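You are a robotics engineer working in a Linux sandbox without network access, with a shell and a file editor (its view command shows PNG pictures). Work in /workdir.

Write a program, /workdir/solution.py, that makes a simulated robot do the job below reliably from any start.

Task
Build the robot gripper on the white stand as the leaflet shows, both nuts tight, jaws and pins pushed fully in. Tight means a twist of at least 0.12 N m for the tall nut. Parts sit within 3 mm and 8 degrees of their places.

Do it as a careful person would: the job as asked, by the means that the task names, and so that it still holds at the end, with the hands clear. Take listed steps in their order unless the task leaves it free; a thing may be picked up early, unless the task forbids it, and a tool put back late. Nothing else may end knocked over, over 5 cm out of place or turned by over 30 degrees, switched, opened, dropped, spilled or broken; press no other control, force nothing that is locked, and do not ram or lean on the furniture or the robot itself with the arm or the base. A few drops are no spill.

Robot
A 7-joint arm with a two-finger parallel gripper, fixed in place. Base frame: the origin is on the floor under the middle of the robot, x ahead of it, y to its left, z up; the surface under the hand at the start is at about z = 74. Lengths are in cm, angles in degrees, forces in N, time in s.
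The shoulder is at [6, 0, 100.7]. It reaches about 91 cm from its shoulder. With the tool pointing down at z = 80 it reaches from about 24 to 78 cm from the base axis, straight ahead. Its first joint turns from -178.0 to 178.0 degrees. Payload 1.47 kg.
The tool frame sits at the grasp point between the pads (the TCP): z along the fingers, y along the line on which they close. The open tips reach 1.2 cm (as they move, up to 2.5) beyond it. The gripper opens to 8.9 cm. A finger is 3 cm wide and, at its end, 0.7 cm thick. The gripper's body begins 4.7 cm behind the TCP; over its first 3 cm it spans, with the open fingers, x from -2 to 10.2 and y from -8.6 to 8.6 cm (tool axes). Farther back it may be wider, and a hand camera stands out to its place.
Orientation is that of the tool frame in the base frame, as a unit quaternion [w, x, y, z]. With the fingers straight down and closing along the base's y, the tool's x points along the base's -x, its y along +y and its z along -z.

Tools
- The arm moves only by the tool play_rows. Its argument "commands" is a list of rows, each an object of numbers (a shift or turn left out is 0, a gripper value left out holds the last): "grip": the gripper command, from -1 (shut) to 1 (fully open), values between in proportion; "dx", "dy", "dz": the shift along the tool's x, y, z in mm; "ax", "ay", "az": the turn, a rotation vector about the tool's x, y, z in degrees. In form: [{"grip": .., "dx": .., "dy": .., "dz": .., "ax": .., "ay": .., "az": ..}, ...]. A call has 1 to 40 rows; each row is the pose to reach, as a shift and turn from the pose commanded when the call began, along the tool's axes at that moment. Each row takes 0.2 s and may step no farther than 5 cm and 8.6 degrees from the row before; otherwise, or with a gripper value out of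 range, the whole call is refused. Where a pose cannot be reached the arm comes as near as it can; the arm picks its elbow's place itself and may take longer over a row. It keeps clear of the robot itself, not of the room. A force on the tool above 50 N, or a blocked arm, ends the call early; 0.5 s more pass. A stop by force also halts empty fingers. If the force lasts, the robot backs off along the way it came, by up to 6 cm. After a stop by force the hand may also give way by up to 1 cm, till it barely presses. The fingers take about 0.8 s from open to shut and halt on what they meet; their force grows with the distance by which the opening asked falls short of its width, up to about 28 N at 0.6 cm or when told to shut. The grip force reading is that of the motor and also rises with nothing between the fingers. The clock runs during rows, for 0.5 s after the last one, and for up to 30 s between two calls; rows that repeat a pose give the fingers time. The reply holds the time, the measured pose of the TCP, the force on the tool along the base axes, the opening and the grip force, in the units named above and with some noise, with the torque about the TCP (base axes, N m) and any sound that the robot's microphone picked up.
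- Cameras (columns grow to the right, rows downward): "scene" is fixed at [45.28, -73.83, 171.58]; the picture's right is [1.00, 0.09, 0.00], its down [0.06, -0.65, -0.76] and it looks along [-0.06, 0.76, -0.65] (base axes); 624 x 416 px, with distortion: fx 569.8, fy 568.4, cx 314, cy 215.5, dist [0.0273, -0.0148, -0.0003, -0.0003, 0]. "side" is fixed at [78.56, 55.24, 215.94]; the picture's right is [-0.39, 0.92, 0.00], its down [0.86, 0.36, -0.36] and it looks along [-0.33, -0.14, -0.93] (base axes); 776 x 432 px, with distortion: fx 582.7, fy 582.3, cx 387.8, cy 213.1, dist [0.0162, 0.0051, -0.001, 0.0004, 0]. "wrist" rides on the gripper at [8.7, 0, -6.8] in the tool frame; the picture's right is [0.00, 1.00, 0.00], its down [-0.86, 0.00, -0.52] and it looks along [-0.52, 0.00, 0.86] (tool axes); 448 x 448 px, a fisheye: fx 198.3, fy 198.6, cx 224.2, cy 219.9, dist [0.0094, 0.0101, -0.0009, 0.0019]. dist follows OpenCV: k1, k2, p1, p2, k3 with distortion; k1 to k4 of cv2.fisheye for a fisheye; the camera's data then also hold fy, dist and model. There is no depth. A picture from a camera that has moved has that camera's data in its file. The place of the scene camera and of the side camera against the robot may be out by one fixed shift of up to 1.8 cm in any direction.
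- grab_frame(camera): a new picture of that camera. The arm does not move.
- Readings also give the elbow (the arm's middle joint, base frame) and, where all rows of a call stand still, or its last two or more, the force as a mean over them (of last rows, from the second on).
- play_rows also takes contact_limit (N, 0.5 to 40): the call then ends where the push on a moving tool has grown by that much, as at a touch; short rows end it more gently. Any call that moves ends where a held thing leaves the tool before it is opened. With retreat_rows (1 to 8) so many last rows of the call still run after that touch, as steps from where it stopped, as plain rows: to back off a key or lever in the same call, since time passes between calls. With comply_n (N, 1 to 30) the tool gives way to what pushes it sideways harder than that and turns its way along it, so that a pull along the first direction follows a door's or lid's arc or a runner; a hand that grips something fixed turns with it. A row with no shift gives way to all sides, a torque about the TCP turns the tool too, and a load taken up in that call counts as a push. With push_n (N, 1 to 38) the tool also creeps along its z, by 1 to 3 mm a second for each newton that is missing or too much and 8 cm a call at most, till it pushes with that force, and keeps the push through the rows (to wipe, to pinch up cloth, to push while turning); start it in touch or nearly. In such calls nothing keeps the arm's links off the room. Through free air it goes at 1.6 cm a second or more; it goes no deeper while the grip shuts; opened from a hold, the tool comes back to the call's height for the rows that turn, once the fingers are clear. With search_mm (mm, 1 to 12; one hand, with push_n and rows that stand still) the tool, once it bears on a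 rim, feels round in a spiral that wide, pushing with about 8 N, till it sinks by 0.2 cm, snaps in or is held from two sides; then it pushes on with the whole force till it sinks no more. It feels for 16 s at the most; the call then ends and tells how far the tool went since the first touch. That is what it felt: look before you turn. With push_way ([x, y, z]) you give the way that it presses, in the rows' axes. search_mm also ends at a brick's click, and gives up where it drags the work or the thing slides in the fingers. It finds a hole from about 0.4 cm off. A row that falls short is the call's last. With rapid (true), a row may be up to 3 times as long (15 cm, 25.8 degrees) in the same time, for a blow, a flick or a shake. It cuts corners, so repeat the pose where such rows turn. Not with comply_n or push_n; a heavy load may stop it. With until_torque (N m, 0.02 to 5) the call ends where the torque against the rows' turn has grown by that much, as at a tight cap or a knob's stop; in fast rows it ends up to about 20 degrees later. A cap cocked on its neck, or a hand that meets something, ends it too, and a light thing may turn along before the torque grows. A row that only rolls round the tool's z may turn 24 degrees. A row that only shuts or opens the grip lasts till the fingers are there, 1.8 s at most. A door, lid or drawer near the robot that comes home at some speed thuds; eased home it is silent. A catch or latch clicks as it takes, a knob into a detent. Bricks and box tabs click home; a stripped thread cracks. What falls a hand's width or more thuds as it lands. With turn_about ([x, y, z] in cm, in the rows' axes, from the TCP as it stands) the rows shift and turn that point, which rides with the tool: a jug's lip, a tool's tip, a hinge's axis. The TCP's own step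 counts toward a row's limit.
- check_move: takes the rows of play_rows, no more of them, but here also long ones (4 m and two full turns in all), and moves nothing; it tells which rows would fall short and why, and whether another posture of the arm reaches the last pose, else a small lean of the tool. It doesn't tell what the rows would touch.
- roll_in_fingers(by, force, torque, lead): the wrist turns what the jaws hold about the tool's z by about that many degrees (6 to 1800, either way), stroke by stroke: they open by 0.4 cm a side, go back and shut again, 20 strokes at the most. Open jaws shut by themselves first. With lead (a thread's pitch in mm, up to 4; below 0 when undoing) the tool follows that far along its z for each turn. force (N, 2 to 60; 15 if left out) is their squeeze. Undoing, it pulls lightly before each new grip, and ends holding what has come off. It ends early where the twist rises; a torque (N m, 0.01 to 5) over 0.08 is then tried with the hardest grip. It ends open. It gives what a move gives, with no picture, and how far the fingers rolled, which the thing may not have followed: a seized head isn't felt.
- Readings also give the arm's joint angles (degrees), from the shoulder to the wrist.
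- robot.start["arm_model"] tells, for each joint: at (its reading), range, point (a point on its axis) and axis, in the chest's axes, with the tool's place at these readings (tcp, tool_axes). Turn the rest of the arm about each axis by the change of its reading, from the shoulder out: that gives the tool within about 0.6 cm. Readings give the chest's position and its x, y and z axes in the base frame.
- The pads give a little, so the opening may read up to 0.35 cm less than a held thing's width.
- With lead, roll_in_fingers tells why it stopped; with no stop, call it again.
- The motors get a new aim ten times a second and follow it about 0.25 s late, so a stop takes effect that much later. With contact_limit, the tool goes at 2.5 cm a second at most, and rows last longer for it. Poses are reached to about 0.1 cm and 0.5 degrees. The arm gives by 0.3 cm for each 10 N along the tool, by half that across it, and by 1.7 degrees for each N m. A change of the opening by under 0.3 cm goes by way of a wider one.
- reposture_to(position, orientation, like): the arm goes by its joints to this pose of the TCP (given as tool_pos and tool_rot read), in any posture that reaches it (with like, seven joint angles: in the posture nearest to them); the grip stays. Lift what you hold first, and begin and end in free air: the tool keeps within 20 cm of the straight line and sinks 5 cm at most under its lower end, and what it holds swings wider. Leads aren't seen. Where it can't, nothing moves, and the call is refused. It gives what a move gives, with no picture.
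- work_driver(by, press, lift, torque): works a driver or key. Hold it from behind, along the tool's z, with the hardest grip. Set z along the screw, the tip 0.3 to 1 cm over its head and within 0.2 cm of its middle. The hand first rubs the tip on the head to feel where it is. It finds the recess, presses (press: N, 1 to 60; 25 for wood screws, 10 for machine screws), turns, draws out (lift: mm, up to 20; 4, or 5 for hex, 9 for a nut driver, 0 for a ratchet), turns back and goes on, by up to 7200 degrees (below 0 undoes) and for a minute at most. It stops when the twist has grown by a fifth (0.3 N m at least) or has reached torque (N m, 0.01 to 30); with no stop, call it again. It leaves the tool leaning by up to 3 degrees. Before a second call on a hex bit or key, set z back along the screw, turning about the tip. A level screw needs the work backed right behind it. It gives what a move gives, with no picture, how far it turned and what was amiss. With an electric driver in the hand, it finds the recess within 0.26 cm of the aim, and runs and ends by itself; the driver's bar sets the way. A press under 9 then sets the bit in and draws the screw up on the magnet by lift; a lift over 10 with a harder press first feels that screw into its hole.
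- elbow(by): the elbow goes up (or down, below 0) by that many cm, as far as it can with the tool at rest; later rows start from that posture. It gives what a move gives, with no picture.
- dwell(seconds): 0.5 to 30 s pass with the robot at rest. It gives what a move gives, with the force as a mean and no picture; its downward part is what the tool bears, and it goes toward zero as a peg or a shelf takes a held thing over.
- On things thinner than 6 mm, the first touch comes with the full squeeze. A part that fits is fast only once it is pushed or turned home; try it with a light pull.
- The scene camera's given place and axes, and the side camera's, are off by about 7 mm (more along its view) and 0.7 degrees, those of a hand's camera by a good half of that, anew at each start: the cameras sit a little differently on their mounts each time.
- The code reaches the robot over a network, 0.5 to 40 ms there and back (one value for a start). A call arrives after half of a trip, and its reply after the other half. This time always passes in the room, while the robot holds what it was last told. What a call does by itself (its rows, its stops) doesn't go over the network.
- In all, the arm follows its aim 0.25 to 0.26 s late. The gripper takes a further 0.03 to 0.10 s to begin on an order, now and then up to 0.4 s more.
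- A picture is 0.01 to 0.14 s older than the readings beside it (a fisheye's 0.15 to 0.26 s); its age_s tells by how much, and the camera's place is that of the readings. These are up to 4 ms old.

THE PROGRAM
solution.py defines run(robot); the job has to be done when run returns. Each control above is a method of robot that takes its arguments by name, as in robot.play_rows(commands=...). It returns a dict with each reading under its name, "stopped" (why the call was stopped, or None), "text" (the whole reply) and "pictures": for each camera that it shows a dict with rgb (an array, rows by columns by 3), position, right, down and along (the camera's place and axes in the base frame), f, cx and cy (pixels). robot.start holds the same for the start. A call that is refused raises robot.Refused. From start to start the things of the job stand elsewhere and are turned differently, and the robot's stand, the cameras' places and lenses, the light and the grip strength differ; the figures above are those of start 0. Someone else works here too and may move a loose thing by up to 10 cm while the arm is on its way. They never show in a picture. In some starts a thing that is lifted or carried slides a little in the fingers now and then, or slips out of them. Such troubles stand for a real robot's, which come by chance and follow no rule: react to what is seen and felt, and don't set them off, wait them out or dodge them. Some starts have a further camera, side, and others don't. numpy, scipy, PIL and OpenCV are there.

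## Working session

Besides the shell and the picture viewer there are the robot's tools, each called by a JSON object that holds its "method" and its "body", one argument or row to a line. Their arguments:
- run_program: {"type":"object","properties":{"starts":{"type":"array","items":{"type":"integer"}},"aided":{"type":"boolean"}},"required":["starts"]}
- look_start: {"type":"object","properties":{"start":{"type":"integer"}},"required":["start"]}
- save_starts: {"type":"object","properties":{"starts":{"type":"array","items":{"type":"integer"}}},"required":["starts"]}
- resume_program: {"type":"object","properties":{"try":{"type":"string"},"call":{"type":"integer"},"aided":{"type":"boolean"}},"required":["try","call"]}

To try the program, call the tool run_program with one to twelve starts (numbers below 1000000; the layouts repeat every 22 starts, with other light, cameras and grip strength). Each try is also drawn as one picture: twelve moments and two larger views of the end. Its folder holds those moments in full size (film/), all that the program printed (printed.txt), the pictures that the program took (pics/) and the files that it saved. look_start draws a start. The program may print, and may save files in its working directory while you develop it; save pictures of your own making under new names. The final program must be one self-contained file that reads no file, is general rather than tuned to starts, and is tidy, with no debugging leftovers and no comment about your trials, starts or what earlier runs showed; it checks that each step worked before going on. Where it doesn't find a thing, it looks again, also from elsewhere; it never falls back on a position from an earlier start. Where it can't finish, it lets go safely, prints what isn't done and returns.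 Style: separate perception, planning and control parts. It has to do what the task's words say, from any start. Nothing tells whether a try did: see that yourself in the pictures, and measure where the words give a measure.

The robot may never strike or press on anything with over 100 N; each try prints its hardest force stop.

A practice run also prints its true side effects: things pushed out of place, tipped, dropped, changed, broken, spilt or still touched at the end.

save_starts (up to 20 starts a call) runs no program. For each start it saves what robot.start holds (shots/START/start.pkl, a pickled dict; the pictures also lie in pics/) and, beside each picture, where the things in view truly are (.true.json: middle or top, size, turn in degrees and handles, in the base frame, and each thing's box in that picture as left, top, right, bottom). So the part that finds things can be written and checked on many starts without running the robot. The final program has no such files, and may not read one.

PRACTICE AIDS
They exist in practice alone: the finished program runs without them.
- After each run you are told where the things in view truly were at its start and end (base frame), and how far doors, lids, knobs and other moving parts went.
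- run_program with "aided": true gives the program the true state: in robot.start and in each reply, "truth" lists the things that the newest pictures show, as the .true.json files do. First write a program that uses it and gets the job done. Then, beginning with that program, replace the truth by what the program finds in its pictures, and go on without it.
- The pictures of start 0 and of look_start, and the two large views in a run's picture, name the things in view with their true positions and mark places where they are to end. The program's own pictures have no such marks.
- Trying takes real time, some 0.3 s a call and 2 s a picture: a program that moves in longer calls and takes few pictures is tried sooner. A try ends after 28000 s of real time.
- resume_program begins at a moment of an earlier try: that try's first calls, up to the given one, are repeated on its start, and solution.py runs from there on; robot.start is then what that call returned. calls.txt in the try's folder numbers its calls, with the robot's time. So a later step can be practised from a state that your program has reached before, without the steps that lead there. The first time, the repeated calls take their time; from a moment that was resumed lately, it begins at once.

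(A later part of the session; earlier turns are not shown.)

{"method": "run_program", "body": {
  "starts": [4017,4039,4061,4041,4025,4026,4027,4028,4029,4030,4031]
}}

```text
start 4017: the program ran to its end; ended at 1654 s after 1044 calls; force stops 0; side effects: pg nut0 on the floor; picture: runs/038_start4017/film.png
truly, at the start (base frame, cm): adapter plate middle [13.7, 59.0, 74.5], turned 2.0 degrees; flat gasket middle [-15.8, 49.4, 75.8], turned 0.0 degrees; gripper housing middle [-24.9, 39.7, 76.6], turned 21.0 degrees; return spring middle [0.6, 35.4, 74.8], turned -96.0 degrees; gripper piston middle [-9.2, 52.5, 76.5], turned -63.0 degrees; piston sensor middle [-3.9, 46.5, 77.0], turned 74.0 degrees; jaw guide middle [36.1, 44.4, 75.8], turned 103.0 degrees; base jaw middle [15.0, 44.2, 76.0], turned 102.0 degrees; gripper finger middle [7.0, 60.5, 77.1], turned -50.0 degrees; locking pin middle [1.0, 52.0, 75.7], turned 2.0 degrees; finger pad middle [31.3, 57.1, 75.8], turned 86.0 degrees; base jaw middle [8.3, 37.5, 76.0], turned -69.0 degrees; gripper finger middle [45.5, 38.7, 77.9], turned -159.0 degrees; locking pin middle [51.5, 33.1, 74.7], turned -129.0 degrees; finger pad middle [39.9, 54.1, 75.8], turned 53.0 degrees; tall nut middle [28.1, 29.2, 75.3], turned -96.0 degrees
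truly, at the end (base frame, cm): adapter plate middle [7.0, 47.0, 77.5], turned 180.0 degrees; flat gasket middle [7.0, 47.0, 78.2], turned 180.0 degrees; gripper housing middle [8.1, 47.0, 80.1], turned -1.0 degrees; return spring middle [7.0, 47.0, 79.7], turned -85.0 degrees; gripper piston middle [7.0, 47.0, 82.2], turned -80.0 degrees; piston sensor middle [10.5, 44.3, 80.9], turned -23.0 degrees; jaw guide middle [7.0, 47.0, 82.9], turned 179.0 degrees; base jaw middle [24.0, 47.6, 76.8], turned 60.0 degrees; gripper finger middle [7.0, 60.5, 77.1], turned -50.0 degrees; locking pin middle [1.0, 52.0, 75.7], turned 2.0 degrees; finger pad middle [31.3, 57.1, 75.8], turned 86.0 degrees; base jaw middle [8.3, 37.5, 76.0], turned -69.0 degrees; gripper finger middle [45.5, 38.7, 77.9], turned -159.0 degrees; locking pin middle [51.5, 33.1, 74.7], turned -129.0 degrees; finger pad middle [39.9, 54.1, 75.8], turned 53.0 degrees; tall nut middle [63.7, -61.9, 1.3], turned -180.0 degrees
housing: the part has slipped out of the fingers
spring: the spring has been moved
spring: the spring is not where it was seen
back nut: the part has slipped out of the fingers
back nut: the nut is not where it was seen
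back nut: the nut is not where it was seen
back nut: the nut is nowhere to be seen
back nut: the nut is nowhere to be seen
back nut: the nut is nowhere to be seen
back nut: the nut is nowhere to be seen
back nut: the nut is nowhere to be seen
back nut: the nut is not where it was seen
back nut: the nut is not where it was seen
back nut: the nut is nowhere to be seen
back nut: the nut is not where it was seen
back nut: the nut is nowhere to be seen
back nut: the nut is nowhere to be seen
Not done: back nut, right jaw, left jaw, right finger, left finger, right pin, left pin, right pad, left pad

start 4039: the program ran to its end; ended at 1905 s after 1125 calls; force stops 0; side effects: none; picture: runs/038_start4039/film.png
truly, at the start (base frame, cm): adapter plate middle [13.7, 59.0, 74.5], turned 2.0 degrees; flat gasket middle [-15.8, 49.4, 75.8], turned 0.0 degrees; gripper housing middle [-24.9, 39.7, 76.6], turned 21.0 degrees; return spring middle [0.6, 35.4, 74.8], turned -96.0 degrees; gripper piston middle [-9.2, 52.5, 76.5], turned -63.0 degrees; piston sensor middle [-3.9, 46.5, 77.0], turned 74.0 degrees; jaw guide middle [36.1, 44.4, 75.8], turned 103.0 degrees; base jaw middle [15.0, 44.2, 76.0], turned 102.0 degrees; gripper finger middle [7.0, 60.5, 77.1], turned -50.0 degrees; locking pin middle [1.0, 52.0, 75.7], turned 2.0 degrees; finger pad middle [31.3, 57.1, 75.8], turned 86.0 degrees; base jaw middle [8.3, 37.5, 76.0], turned -69.0 degrees; gripper finger middle [45.5, 38.7, 77.9], turned -159.0 degrees; locking pin middle [51.5, 33.1, 74.7], turned -129.0 degrees; finger pad middle [39.9, 54.1, 75.8], turned 53.0 degrees; tall nut middle [28.1, 29.2, 75.3], turned -96.0 degrees
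truly, at the end (base frame, cm): adapter plate middle [7.0, 47.0, 77.5], turned 180.0 degrees; flat gasket middle [7.0, 47.0, 78.2], turned 180.0 degrees; gripper housing middle [8.0, 47.0, 80.1], turned 0.0 degrees; return spring middle [7.0, 47.0, 79.7], turned -107.0 degrees; gripper piston middle [7.0, 47.0, 82.2], turned -79.0 degrees; piston sensor middle [10.6, 44.4, 80.9], turned -29.0 degrees; jaw guide middle [7.1, 47.0, 82.9], turned 180.0 degrees; base jaw middle [4.7, 47.1, 84.6], turned 180.0 degrees; gripper finger middle [9.3, 47.1, 88.0], turned -1.0 degrees; locking pin middle [9.3, 46.5, 85.7], turned 2.0 degrees; finger pad middle [8.7, 47.1, 90.4], turned -1.0 degrees; base jaw middle [9.3, 47.1, 84.6], turned -1.0 degrees; gripper finger middle [4.7, 47.1, 88.0], turned 180.0 degrees; locking pin middle [4.7, 46.5, 85.7], turned -1.0 degrees; finger pad middle [5.2, 47.1, 90.4], turned 180.0 degrees; tall nut middle [7.0, 50.0, 83.9], turned -78.0 degrees
gasket: the gasket is not where it was seen
sensor: the part has slipped out of the fingers
left finger: the part has slipped out of the fingers
The gripper is built.

start 4061: the program ran to its end; ended at 1831 s after 1024 calls; force stops 0; side effects: none; picture: runs/038_start4061/film.png
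truly, at the start (base frame, cm): adapter plate middle [13.7, 59.0, 74.5], turned 2.0 degrees; flat gasket middle [-15.8, 49.4, 75.8], turned 0.0 degrees; gripper housing middle [-24.9, 39.7, 76.6], turned 21.0 degrees; return spring middle [0.6, 35.4, 74.8], turned -96.0 degrees; gripper piston middle [-9.2, 52.5, 76.5], turned -63.0 degrees; piston sensor middle [-3.9, 46.5, 77.0], turned 74.0 degrees; jaw guide middle [36.1, 44.4, 75.8], turned 103.0 degrees; base jaw middle [15.0, 44.2, 76.0], turned 102.0 degrees; gripper finger middle [7.0, 60.5, 77.1], turned -50.0 degrees; locking pin middle [1.0, 52.0, 75.7], turned 2.0 degrees; finger pad middle [31.3, 57.1, 75.8], turned 86.0 degrees; base jaw middle [8.3, 37.5, 76.0], turned -69.0 degrees; gripper finger middle [45.5, 38.7, 77.9], turned -159.0 degrees; locking pin middle [51.5, 33.1, 74.7], turned -129.0 degrees; finger pad middle [39.9, 54.1, 75.8], turned 53.0 degrees; tall nut middle [28.1, 29.2, 75.3], turned -96.0 degrees
truly, at the end (base frame, cm): adapter plate middle [7.1, 47.0, 77.5], turned -180.0 degrees; flat gasket middle [7.0, 46.9, 78.2], turned 180.0 degrees; gripper housing middle [8.1, 47.0, 80.1], turned 0.0 degrees; return spring middle [7.1, 47.1, 79.7], turned -106.0 degrees; gripper piston middle [6.9, 47.0, 82.3], turned -80.0 degrees; piston sensor middle [10.6, 44.3, 80.9], turned -23.0 degrees; jaw guide middle [7.0, 47.0, 82.9], turned 179.0 degrees; base jaw middle [4.6, 47.1, 84.6], turned 179.0 degrees; gripper finger middle [9.3, 47.1, 88.0], turned -1.0 degrees; locking pin middle [9.2, 46.4, 85.7], turned 3.0 degrees; finger pad middle [8.7, 47.1, 90.4], turned -1.0 degrees; base jaw middle [9.2, 47.0, 84.6], turned 179.0 degrees; gripper finger middle [4.6, 47.2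, 88.0], turned 179.0 degrees; locking pin middle [4.6, 46.5, 85.7], turned -1.0 degrees; finger pad middle [5.2, 47.1, 90.4], turned 179.0 degrees; tall nut middle [7.0, 50.0, 83.9], turned -76.0 degrees
right jaw: the fingers met something on their way to the part
right jaw: the fingers met something on their way to the part
The gripper is built.

start 4041: the program ran to its end; ended at 1983 s after 1162 calls; force stops 0; side effects: none; picture: runs/038_start4041/film.png
truly, at the start (base frame, cm): adapter plate middle [45.3, 37.7, 75.2], turned -95.0 degrees; flat gasket middle [49.9, 54.5, 75.7], turned -88.0 degrees; gripper housing middle [49.9, 64.3, 76.6], turned -82.0 degrees; return spring middle [58.2, 34.9, 74.8], turned -61.0 degrees; gripper piston middle [32.0, 33.8, 75.7], turned -140.0 degrees; piston sensor middle [61.9, 45.3, 76.2], turned -94.0 degrees; jaw guide middle [54.1, 18.6, 75.9], turned -38.0 degrees; base jaw middle [32.1, 39.6, 76.0], turned -33.0 degrees; gripper finger middle [29.2, 10.1, 75.1], turned 141.0 degrees; locking pin middle [36.7, 24.7, 74.7], turned -173.0 degrees; finger pad middle [59.7, 5.3, 75.0], turned 160.0 degrees; base jaw middle [36.8, -4.5, 76.8], turned 113.0 degrees; gripper finger middle [68.9, 0.2, 77.1], turned 9.0 degrees; locking pin middle [32.6, -13.4, 74.7], turned -141.0 degrees; finger pad middle [40.2, 21.1, 75.4], turned 104.0 degrees; tall nut middle [61.3, -3.0, 75.3], turned -96.0 degrees
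truly, at the end (base frame, cm): adapter plate middle [47.0, 28.0, 77.5], turned -90.0 degrees; flat gasket middle [47.0, 28.0, 78.2], turned -90.0 degrees; gripper housing middle [47.0, 26.9, 80.1], turned -90.0 degrees; return spring middle [47.2, 28.1, 79.7], turned -75.0 degrees; gripper piston middle [47.0, 28.1, 82.3], turned -158.0 degrees; piston sensor middle [44.3, 24.5, 80.9], turned 178.0 degrees; jaw guide middle [47.0, 28.0, 82.9], turned 89.0 degrees; base jaw middle [47.0, 25.8, 84.6], turned -91.0 degrees; gripper finger middle [47.0, 25.8, 88.0], turned -91.0 degrees; locking pin middle [46.4, 25.8, 85.7], turned -90.0 degrees; finger pad middle [47.1, 29.9, 90.4], turned 90.0 degrees; base jaw middle [47.0, 30.4, 84.6], turned -90.0 degrees; gripper finger middle [47.0, 30.4, 88.0], turned 90.0 degrees; locking pin middle [46.4, 30.4, 85.7], turned -92.0 degrees; finger pad middle [47.0, 26.4, 90.4], turned -91.0 degrees; tall nut middle [44.0, 28.0, 83.9], turned -82.0 degrees
sensor: the fingers met something on their way to the part
piston: the part does not sit in its place
The gripper is built.

start 4025: the program ran to its end; ended at 1724 s after 970 calls; force stops 0; side effects: none; picture: runs/038_start4025/film.png
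truly, at the start (base frame, cm): adapter plate middle [13.2, 45.8, 75.3], turned 14.0 degrees; flat gasket middle [32.9, 44.7, 75.4], turned -66.0 degrees; gripper housing middle [27.7, 58.2, 76.6], turned 74.0 degrees; return spring middle [23.1, 27.5, 74.8], turned 53.0 degrees; gripper piston middle [7.9, 58.2, 75.7], turned -138.0 degrees; piston sensor middle [43.8, 22.4, 77.2], turned -154.0 degrees; jaw guide middle [34.6, 19.6, 75.0], turned 109.0 degrees; base jaw middle [61.4, 7.1, 76.8], turned -38.0 degrees; gripper finger middle [61.6, 15.7, 77.9], turned -177.0 degrees; locking pin middle [42.9, 37.9, 74.7], turned -66.0 degrees; finger pad middle [45.6, 13.4, 75.8], turned 11.0 degrees; base jaw middle [54.1, 33.6, 76.0], turned 176.0 degrees; gripper finger middle [44.1, 6.7, 77.1], turned -54.0 degrees; locking pin middle [59.9, -7.1, 75.0], turned -6.0 degrees; finger pad middle [72.2, 24.3, 75.0], turned -89.0 degrees; tall nut middle [51.0, 12.6, 76.1], turned 139.0 degrees
truly, at the end (base frame, cm): adapter plate middle [45.3, 28.3, 77.5], turned -45.0 degrees; flat gasket middle [45.2, 28.2, 78.2], turned 135.0 degrees; gripper housing middle [46.1, 27.5, 80.1], turned -45.0 degrees; return spring middle [45.3, 28.3, 79.7], turned 33.0 degrees; gripper piston middle [45.3, 28.3, 82.2], turned 161.0 degrees; piston sensor middle [45.9, 23.9, 80.9], turned -74.0 degrees; jaw guide middle [45.3, 28.3, 82.9], turned -45.0 degrees; base jaw middle [43.6, 30.0, 84.6], turned 136.0 degrees; gripper finger middle [46.9, 26.7, 88.0], turned -46.0 degrees; locking pin middle [46.5, 26.3, 85.7], turned -44.0 degrees; finger pad middle [46.5, 27.1, 90.4], turned -46.0 degrees; base jaw middle [46.9, 26.7, 84.6], turned 134.0 degrees; gripper finger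 middle [43.6, 30.0, 88.0], turned 136.0 degrees; locking pin middle [43.2, 29.6, 85.7], turned -46.0 degrees; finger pad middle [44.0, 29.6, 90.4], turned 136.0 degrees; tall nut middle [43.1, 26.2, 83.9], turned 109.0 degrees
The gripper is built.

start 4026: the program ran to its end; ended at 1676 s after 973 calls; force stops 0; side effects: none; picture: runs/038_start4026/film.png
truly, at the start (base frame, cm): adapter plate middle [32.5, 56.6, 75.3], turned 112.0 degrees; flat gasket middle [19.1, 54.6, 75.6], turned -39.0 degrees; gripper housing middle [15.1, 74.1, 76.6], turned 88.0 degrees; return spring middle [24.6, 42.8, 75.4], turned -150.0 degrees; gripper piston middle [20.4, 32.4, 75.7], turned 149.0 degrees; piston sensor middle [11.7, 41.2, 76.2], turned 0.0 degrees; jaw guide middle [64.3, 3.7, 75.0], turned -140.0 degrees; base jaw middle [70.1, 23.8, 76.0], turned -48.0 degrees; gripper finger middle [42.4, 48.5, 77.1], turned 48.0 degrees; locking pin middle [46.5, 16.6, 75.5], turned -64.0 degrees; finger pad middle [46.9, 37.7, 75.4], turned 59.0 degrees; base jaw middle [18.7, 39.2, 76.5], turned -167.0 degrees; gripper finger middle [31.6, 25.5, 75.0], turned 46.0 degrees; locking pin middle [55.3, 24.8, 75.5], turned 69.0 degrees; finger pad middle [59.6, 37.9, 75.0], turned -66.0 degrees; tall nut middle [52.7, -1.7, 75.3], turned 3.0 degrees
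truly, at the end (base frame, cm): adapter plate middle [34.7, 38.9, 77.5], turned 135.0 degrees; flat gasket middle [34.7, 38.9, 78.2], turned -45.0 degrees; gripper housing middle [35.4, 38.2, 80.1], turned -46.0 degrees; return spring middle [34.6, 39.0, 79.7], turned 104.0 degrees; gripper piston middle [34.7, 39.0, 82.2], turned 147.0 degrees; piston sensor middle [35.3, 34.5, 80.9], turned 54.0 degrees; jaw guide middle [34.7, 38.9, 82.9], turned -45.0 degrees; base jaw middle [33.0, 40.6, 84.6], turned -45.0 degrees; gripper finger middle [36.3, 37.4, 88.0], turned -44.0 degrees; locking pin middle [32.6, 40.2, 85.7], turned -45.0 degrees; finger pad middle [35.9, 37.8, 90.4], turned -45.0 degrees; base jaw middle [36.3, 37.4, 84.6], turned -44.0 degrees; gripper finger middle [33.0, 40.6, 88.0], turned 135.0 degrees; locking pin middle [35.9, 36.9, 85.7], turned -44.0 degrees; finger pad middle [33.5, 40.2, 90.4], turned 135.0 degrees; tall nut middle [36.8, 41.0, 83.9], turned 39.0 degrees
gasket: the gasket has been moved
gasket: the gasket is not where it was seen
The gripper is built.

start 4027: the program ran to its end; ended at 1745 s after 960 calls; force stops 0; side effects: none; picture: runs/038_start4027/film.png
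truly, at the start (base frame, cm): adapter plate middle [50.0, 12.9, 75.5], turned -122.0 degrees; flat gasket middle [49.4, 27.6, 75.8], turned -95.0 degrees; gripper housing middle [33.5, 28.3, 76.0], turned 21.0 degrees; return spring middle [37.4, 14.0, 75.4], turned 61.0 degrees; gripper piston middle [30.9, 8.7, 75.7], turned -50.0 degrees; piston sensor middle [66.9, 35.9, 76.2], turned -94.0 degrees; jaw guide middle [43.1, -45.9, 75.0], turned -105.0 degrees; base jaw middle [59.4, -7.7, 76.0], turned 72.0 degrees; gripper finger middle [65.2, -31.9, 77.1], turned 1.0 degrees; locking pin middle [37.9, -20.7, 75.5], turned -150.0 degrees; finger pad middle [33.3, 3.4, 75.0], turned -76.0 degrees; base jaw middle [48.4, -28.2, 76.8], turned 73.0 degrees; gripper finger middle [53.2, -20.1, 77.9], turned 23.0 degrees; locking pin middle [61.9, 3.2, 74.7], turned 171.0 degrees; finger pad middle [61.7, -21.8, 75.0], turned 141.0 degrees; tall nut middle [55.0, 3.6, 75.3], turned -34.0 degrees
truly, at the end (base frame, cm): adapter plate middle [47.1, 3.0, 77.5], turned -90.0 degrees; flat gasket middle [47.0, 3.0, 78.2], turned -90.0 degrees; gripper housing middle [47.0, 1.9, 80.1], turned -91.0 degrees; return spring middle [47.0, 3.0, 79.7], turned 18.0 degrees; gripper piston middle [47.0, 3.1, 82.3], turned -57.0 degrees; piston sensor middle [44.3, -0.6, 80.9], turned 149.0 degrees; jaw guide middle [47.0, 3.0, 82.9], turned 89.0 degrees; base jaw middle [47.0, 0.8, 84.6], turned -91.0 degrees; gripper finger middle [47.1, 5.4, 88.0], turned 89.0 degrees; locking pin middle [46.5, 5.4, 85.7], turned -91.0 degrees; finger pad middle [47.1, 1.3, 90.4], turned -92.0 degrees; base jaw middle [47.1, 5.4, 84.6], turned -91.0 degrees; gripper finger middle [47.1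, 0.8, 88.0], turned -92.0 degrees; locking pin middle [46.4, 0.8, 85.7], turned -91.0 degrees; finger pad middle [47.2, 4.8, 90.4], turned 89.0 degrees; tall nut middle [44.0, 3.0, 83.9], turned -65.0 degrees
right jaw: the part has slid too far in the fingers
The gripper is built.

start 4028: the program ran to its end; ended at 1808 s after 1045 calls; force stops 0; side effects: none; picture: runs/038_start4028/film.png
truly, at the start (base frame, cm): adapter plate middle [11.5, 44.5, 75.1], turned -50.0 degrees; flat gasket middle [21.9, 56.8, 75.6], turned -38.0 degrees; gripper housing middle [8.1, 54.0, 76.6], turned 52.0 degrees; return spring middle [4.4, 65.9, 74.8], turned -156.0 degrees; gripper piston middle [42.1, 47.3, 75.7], turned 161.0 degrees; piston sensor middle [17.6, 36.1, 76.2], turned 79.0 degrees; jaw guide middle [54.5, 21.0, 75.8], turned -36.0 degrees; base jaw middle [32.0, 22.7, 76.0], turned 159.0 degrees; gripper finger middle [33.1, 20.7, 76.7], turned 135.0 degrees; locking pin middle [58.3, -0.8, 75.0], turned 17.0 degrees; finger pad middle [66.4, 3.2, 75.0], turned 25.0 degrees; base jaw middle [61.8, 34.7, 76.0], turned -141.0 degrees; gripper finger middle [30.6, 28.2, 77.1], turned 22.0 degrees; locking pin middle [75.5, 17.2, 74.7], turned -50.0 degrees; finger pad middle [48.8, 10.1, 75.8], turned -159.0 degrees; tall nut middle [40.1, 6.5, 75.3], turned -11.0 degrees
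truly, at the end (base frame, cm): adapter plate middle [38.2, 35.4, 77.5], turned -45.0 degrees; flat gasket middle [38.2, 35.4, 78.2], turned 135.0 degrees; gripper housing middle [38.9, 34.7, 80.1], turned -45.0 degrees; return spring middle [38.1, 35.5, 79.7], turned 162.0 degrees; gripper piston middle [38.2, 35.4, 82.2], turned 102.0 degrees; piston sensor middle [38.8, 31.0, 80.9], turned -39.0 degrees; jaw guide middle [38.2, 35.3, 82.9], turned 135.0 degrees; base jaw middle [39.8, 33.7, 84.6], turned 135.0 degrees; gripper finger middle [36.5, 37.0, 88.0], turned 136.0 degrees; locking pin middle [36.1, 36.6, 85.7], turned -46.0 degrees; finger pad middle [37.0, 36.7, 90.4], turned 136.0 degrees; base jaw middle [36.5, 37.0, 84.6], turned 136.0 degrees; gripper finger middle [39.8, 33.7, 88.0], turned -45.0 degrees; locking pin middle [39.4, 33.3, 85.7], turned -46.0 degrees; finger pad middle [39.4, 34.1, 90.4], turned -45.0 degrees; tall nut middle [40.3, 37.5, 83.9], turned -4.0 degrees
The gripper is built.

start 4029: the program ran to its end; ended at 1651 s after 905 calls; force stops 0; side effects: none; picture: runs/038_start4029/film.png
truly, at the start (base frame, cm): adapter plate middle [50.9, 38.7, 74.5], turned 144.0 degrees; flat gasket middle [29.6, 51.1, 75.6], turned -45.0 degrees; gripper housing middle [11.1, 48.3, 76.6], turned 105.0 degrees; return spring middle [47.2, 27.6, 75.5], turned -75.0 degrees; gripper piston middle [30.2, 74.9, 75.7], turned 69.0 degrees; piston sensor middle [30.2, 61.1, 76.2], turned 5.0 degrees; jaw guide middle [32.4, 24.3, 75.0], turned -16.0 degrees; base jaw middle [24.0, 44.2, 76.8], turned 85.0 degrees; gripper finger middle [63.0, -11.5, 77.1], turned 53.0 degrees; locking pin middle [73.8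, 3.5, 74.7], turned -86.0 degrees; finger pad middle [52.8, 8.3, 75.8], turned 166.0 degrees; base jaw middle [69.4, 24.6, 76.0], turned -157.0 degrees; gripper finger middle [39.6, 17.1, 77.1], turned 35.0 degrees; locking pin middle [63.7, 17.5, 75.5], turned -43.0 degrees; finger pad middle [49.1, 2.8, 75.5], turned 84.0 degrees; tall nut middle [53.0, 22.8, 76.1], turned -131.0 degrees
truly, at the end (base frame, cm): adapter plate middle [41.8, 31.8, 77.5], turned 135.0 degrees; flat gasket middle [41.8, 31.8, 78.2], turned 135.0 degrees; gripper housing middle [42.5, 31.1, 80.1], turned -45.0 degrees; return spring middle [41.7, 31.8, 79.7], turned -156.0 degrees; gripper piston middle [41.7, 31.9, 82.3], turned -56.0 degrees; piston sensor middle [42.4, 27.3, 80.9], turned 75.0 degrees; jaw guide middle [41.7, 31.8, 82.9], turned -45.0 degrees; base jaw middle [43.3, 30.3, 84.6], turned -45.0 degrees; gripper finger middle [40.1, 33.6, 88.0], turned 135.0 degrees; locking pin middle [39.6, 33.1, 85.7], turned -47.0 degrees; finger pad middle [43.0, 30.7, 90.4], turned -45.0 degrees; base jaw middle [40.0, 33.6, 84.6], turned 135.0 degrees; gripper finger middle [43.4, 30.3, 88.0], turned -45.0 degrees; locking pin middle [42.9, 29.8, 85.7], turned 140.0 degrees; finger pad middle [40.5, 33.2, 90.4], turned 135.0 degrees; tall nut middle [39.6, 29.7, 83.9], turned -143.0 degrees
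The gripper is built.

start 4030: the program ran to its end; ended at 1713 s after 949 calls; force stops 0; side effects: none; picture: runs/038_start4030/film.png
truly, at the start (base frame, cm): adapter plate middle [29.0, 36.9, 75.0], turned 47.0 degrees; flat gasket middle [26.3, 58.3, 75.8], turned -39.0 degrees; gripper housing middle [18.0, 63.1, 76.6], turned 138.0 degrees; return spring middle [33.4, 68.0, 74.8], turned -53.0 degrees; gripper piston middle [26.8, 48.1, 76.5], turned 29.0 degrees; piston sensor middle [47.3, 50.9, 76.2], turned -4.0 degrees; jaw guide middle [77.9, 27.9, 75.0], turned 54.0 degrees; base jaw middle [32.3, 29.9, 76.0], turned -122.0 degrees; gripper finger middle [46.0, 11.1, 77.1], turned 172.0 degrees; locking pin middle [34.8, 43.7, 74.7], turned -68.0 degrees; finger pad middle [59.6, 1.5, 75.8], turned 51.0 degrees; base jaw middle [45.1, 26.5, 76.8], turned 156.0 degrees; gripper finger middle [51.8, 4.3, 77.1], turned 105.0 degrees; locking pin middle [56.6, 22.7, 75.5], turned -85.0 degrees; finger pad middle [73.4, 13.0, 75.4], turned 78.0 degrees; tall nut middle [62.6, 12.6, 76.1], turned 159.0 degrees
truly, at the end (base frame, cm): adapter plate middle [41.7, 38.9, 77.5], turned 135.0 degrees; flat gasket middle [41.7, 38.9, 78.2], turned -45.0 degrees; gripper housing middle [42.5, 38.1, 80.1], turned -45.0 degrees; return spring middle [41.8, 38.9, 79.7], turned -27.0 degrees; gripper piston middle [41.7, 38.9, 82.2], turned 11.0 degrees; piston sensor middle [42.4, 34.4, 80.9], turned 79.0 degrees; jaw guide middle [41.8, 38.9, 82.9], turned -45.0 degrees; base jaw middle [40.1, 40.6, 84.6], turned 135.0 degrees; gripper finger middle [43.4, 37.3, 88.0], turned -46.0 degrees; locking pin middle [39.6, 40.2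, 85.7], turned -46.0 degrees; finger pad middle [40.5, 40.2, 90.4], turned 135.0 degrees; base jaw middle [43.4, 37.3, 84.6], turned 134.0 degrees; gripper finger middle [40.1, 40.6, 88.0], turned 135.0 degrees; locking pin middle [42.9, 36.9, 85.7], turned -45.0 degrees; finger pad middle [43.0, 37.7, 90.4], turned -46.0 degrees; tall nut middle [39.6, 36.8, 83.9], turned 168.0 degrees
The gripper is built.

start 4031: the program ran to its end; ended at 1712 s after 969 calls; force stops 0; side effects: none; picture: runs/038_start4031/film.png
truly, at the start (base frame, cm): adapter plate middle [37.3, 16.5, 74.5], turned 29.0 degrees; flat gasket middle [30.7, 48.4, 75.8], turned -45.0 degrees; gripper housing middle [16.9, 50.3, 76.6], turned -7.0 degrees; return spring middle [50.3, 19.5, 75.4], turned -44.0 degrees; gripper piston middle [35.8, 44.0, 76.5], turned 163.0 degrees; piston sensor middle [58.1, 36.0, 76.2], turned -44.0 degrees; jaw guide middle [66.0, 22.2, 75.7], turned 157.0 degrees; base jaw middle [32.8, 28.2, 76.4], turned -45.0 degrees; gripper finger middle [52.5, 38.9, 77.1], turned 154.0 degrees; locking pin middle [70.4, -1.5, 75.5], turned -21.0 degrees; finger pad middle [58.7, 31.1, 75.0], turned 10.0 degrees; base jaw middle [59.9, 13.8, 76.8], turned -173.0 degrees; gripper finger middle [84.3, 4.3, 75.0], turned 69.0 degrees; locking pin middle [66.6, -12.5, 74.7], turned -129.0 degrees; finger pad middle [83.0, -2.4, 75.0], turned 100.0 degrees; tall nut middle [58.9, -10.6, 75.3], turned 163.0 degrees
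truly, at the end (base frame, cm): adapter plate middle [45.3, 28.3, 77.5], turned 135.0 degrees; flat gasket middle [45.3, 28.3, 78.2], turned -45.0 degrees; gripper housing middle [46.0, 27.5, 80.1], turned -46.0 degrees; return spring middle [45.4, 28.3, 79.7], turned 70.0 degrees; gripper piston middle [45.2, 28.3, 82.3], turned 140.0 degrees; piston sensor middle [45.9, 23.9, 80.9], turned -70.0 degrees; jaw guide middle [45.2, 28.3, 82.9], turned 135.0 degrees; base jaw middle [46.8, 26.7, 84.6], turned -46.0 degrees; gripper finger middle [46.8, 26.7, 88.0], turned -46.0 degrees; locking pin middle [46.4, 26.3, 85.7], turned -44.0 degrees; finger pad middle [46.4, 27.1, 90.4], turned -46.0 degrees; base jaw middle [43.5, 30.0, 84.6], turned 135.0 degrees; gripper finger middle [43.5, 30.0, 88.0], turned 135.0 degrees; locking pin middle [43.1, 29.6, 85.7], turned -45.0 degrees; finger pad middle [43.9, 29.5, 90.4], turned 134.0 degrees; tall nut middle [47.4, 30.4, 83.9], turned -174.0 degrees
The gripper is built.
```

```bash
cd /workdir && ls && cmp solution.py dev/final_v6.py && echo same && ls runs/038_start4017 && cat runs/038_start4017/printed.txt && wc -l runs/038_start4017/calls.txt
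```

```text
build.sh
data
dev
pics
runs
shots
solution.py
src
start0
same
calls.txt
film
film.png
pics
printed.txt
solution.py
housing: the part has slipped out of the fingers
spring: the spring has been moved
spring: the spring is not where it was seen
back nut: the part has slipped out of the fingers
back nut: the nut is not where it was seen
back nut: the nut is not where it was seen
back nut: the nut is nowhere to be seen
back nut: the nut is nowhere to be seen
back nut: the nut is nowhere to be seen
back nut: the nut is nowhere to be seen
back nut: the nut is nowhere to be seen
back nut: the nut is not where it was seen
back nut: the nut is not where it was seen
back nut: the nut is nowhere to be seen
back nut: the nut is not where it was seen
back nut: the nut is nowhere to be seen
back nut: the nut is nowhere to be seen
Not done: back nut, right jaw, left jaw, right finger, left finger, right pin, left pin, right pad, left pad
973 runs/038_start4017/calls.txt
```

```bash
cd /workdir && wc -l src/* && cat src/41_hand.py
```

```text
   113 src/00_head.py
   194 src/10_solids.py
   110 src/11_shapes.py
   138 src/12_kinds.py
   298 src/20_views.py
   317 src/21_locate.py
    92 src/22_bench.py
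   257 src/30_kinematics.py
   271 src/31_grasps.py
   270 src/32_steps.py
   131 src/40_arm.py
   146 src/41_hand.py
   197 src/42_eyes.py
   277 src/43_builder.py
  2811 total
class Hand:
    """Moves the hand among the things on the table, and takes and leaves parts."""

    def __init__(self, arm, kinematics, scene):
        self.arm, self.kinematics, self.scene = arm, kinematics, scene
        self.held = None          # the part between the fingers
        self.in_hand = None       # its pose in the tool frame
        self.width = None         # the opening at which it is held
        self.origin = None        # the hold with which it was taken

    def go(self, target, **options):
        if self.arm.move(target, **options):
            raise Mishap(self.arm.reading["stopped"])

    def fly_to(self, target, gap=None, detour=True):
        """Goes up, over and down to a pose; a new opening is set before the way down."""
        arm, obstacles = self.arm, Obstacles(self.scene)
        points = self._points(arm.gap, arm.gap if gap is None else gap)
        height = flight_height(self.kinematics, obstacles, arm.pose, target, points)
        if height is None:
            if not detour:
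                raise Mishap("there is no free way for the arm")
            self.fly_to(waiting_pose(self.scene.stand), detour=False)
            self.fly_to(target, gap, detour=False)
            return
        for height in height + np.array([0, 2, 5, 9]):
            joints, strain = self.kinematics.postures(raised(target, height))
            if np.isinf(strain):
                break
            over, posture = raised(target, height), joints
            if arm.pose[2, 3] < height - 0.1:
                self.go(raised(arm.pose, height))
            if joint_path_is_free(self.kinematics, obstacles, arm.joints, posture, points):
                break
        self._swing(over, posture)
        if gap is not None and abs(gap - arm.gap) > 0.1:
            arm.set_gap(gap)
        if over[2, 3] > target[2, 3] + 0.01:
            self.go(target)

    def carry_to(self, target):
        """Brings the held part to a pose slowly and low, so that it cannot fall far."""
        arm = self.arm
        lifted = shift(CARRY_MARGIN * Z) @ arm.pose
        path = carrying_path(self.kinematics, self.scene, lifted, target, self._points(arm.gap))
        rows = list(line(arm.pose, lifted, 0.7, ROW_TURN))
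        for pose in () if path is None else path:
            rows.extend(line(rows[-1], pose, 2.0, ROW_TURN))
        if arm.follow(rows):
            raise Mishap(arm.reading["stopped"])
        if path is not None and arm.is_at(path[-1]):
            self.go(target, step=1.5)
        else:
            note("nocarry", path is None, arm.joints)
            self.fly_to(target)

    def _points(self, *gaps):
        """Points of the hand at some openings, and of what it holds, in the tool frame."""
        points = [hand_points(gap, 3.0) for gap in set(map(round, gaps))]
        if self.held:
            points.append(apply(self.in_hand, self.held.kind.solid.points[:100]))
        return np.vstack(points)

    def _swing(self, target, posture):
        arm, kinematics = self.arm, self.kinematics
        stops = joint_stops(kinematics, arm.joints, posture, 6 if self.held else np.inf)
        for pose, joints in zip([*kinematics.tool_poses(np.array(stops))[:-1], target], stops):
            if not arm.swing_to(pose, joints):
                note("straight", self.arm.joints, joints)
                rows = [arm.pose]
                for between in (*kinematics.tool_poses(np.linspace(arm.joints, joints, 6)[1:-1]), pose):
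                    rows.extend(line(rows[-1], between, 3.0, ROW_TURN))
                if arm.follow(rows):
                    raise Mishap(arm.reading["stopped"])
        if np.linalg.norm(arm.reading["ft_force"]) > 10:
            self.go(shift(5 * Z) @ arm.pose)
        if not arm.is_at(target):
            raise Mishap("the arm does not reach its aim")

    def hover(self, part, hold):
        """Comes to stand before a part. The hold counts as a miss until it has worked."""
        part.misses += (hold.tool,)
        self.fly_to(hold.tool @ shift(-BACK_OFF * Z), hold.opening)

    def grasp(self, part, hold):
        """Comes along the fingers to a part and shuts them on it. At a thin part they go a little
        deeper, so that they brush along what it lies on."""
        arm = self.arm
        thin = part.kind.solid.high[2] < 0.3
        arm.move(hold.tool @ shift(0.2 * thin * Z), step=0.5, contact_limit=5)
        if separation(arm.pose, hold.tool)[0] > 0.25:
            note("met", separation(arm.pose, hold.tool)[0], arm.reading["ft_force"])
            self.go(hold.tool @ shift(-BACK_OFF * Z))
            raise Mishap("the fingers met something on their way to the part")
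        arm.set_gap(0)
        note("shut", arm.gap, hold.width, (inverse(hold.tool) @ arm.measured)[:3, 3], arm.reading["ft_force"])
        if not -0.45 < arm.gap - hold.width < 0.15:
            self.release(hold.opening)
            raise Mishap("the fingers did not close on the part")
        self.held, self.width, self.origin = part, arm.gap, hold
        self.in_hand = inverse(hold.tool) @ hold.part
        self.in_hand[[0, 2], 3] = (inverse(arm.measured) @ hold.part)[[0, 2], 3]
        part.misses, part.doubts, arm.felt_slip = (), 0, False
        part.lose()

    def roll_clear(self, part, transfer):
        """Sets the shut fingertips on a round part and rolls it along under a light push."""
        arm, begin, end = self.arm, transfer.take.tool, transfer.leave.tool
        if arm.move(begin @ shift(0.5 * Z), step=0.15, contact_limit=2):
            arm.press(begin[:3, 2], 4)
            note("onpart", (inverse(begin) @ arm.measured)[:3, 3], arm.reading["ft_force"])
            arm.move(end @ inverse(begin) @ arm.pose, step=0.12, push_n=4)
            note("rolled", (inverse(end) @ arm.measured)[:3, 3], arm.reading["ft_force"], arm.reading["stopped"])
        part.lose()
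        self.go(arm.pose @ shift(-BACK_OFF * Z), step=0.3)

    def check_hold(self):
        """Feels whether the part is still between the fingers; if not, it counts as missing."""
        arm = self.arm
        arm.rest(1.0)
        if arm.felt_slip or arm.gap < 0.15:
            self.held.pose = arm.measured @ self.in_hand
            self.held.lose()
            self.held = None
            if arm.gap > 0.15:
                arm.set_gap(arm.gap + 0.6)

    def release(self, opening):
        """Lets go and draws back along the fingers."""
        if self.held:
            self.held.pose, self.held = self.arm.measured @ self.in_hand, None
        if abs(opening - self.arm.gap) > 0.1:
            self.arm.set_gap(opening)
        self.go(self.arm.pose @ shift(-BACK_OFF * Z), step=1.2)

    def aim(self, hold):
        """The pose of the tool that brings the held part to where a hold has it."""
        return hold.part @ inverse(self.in_hand)

    def set_down(self, hold):
        """Carries the held part to a place on the table and leaves it there at the first touch."""
        part = self.held
        self.carry_to(shift(CARRY_MARGIN * Z) @ self.aim(hold))
        self.arm.move(shift(-0.3 * Z) @ self.aim(hold), step=0.25, contact_limit=2.5)
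        self.release(hold.opening)
        part.pose = settled(part.kind, part.pose, self.scene)
```

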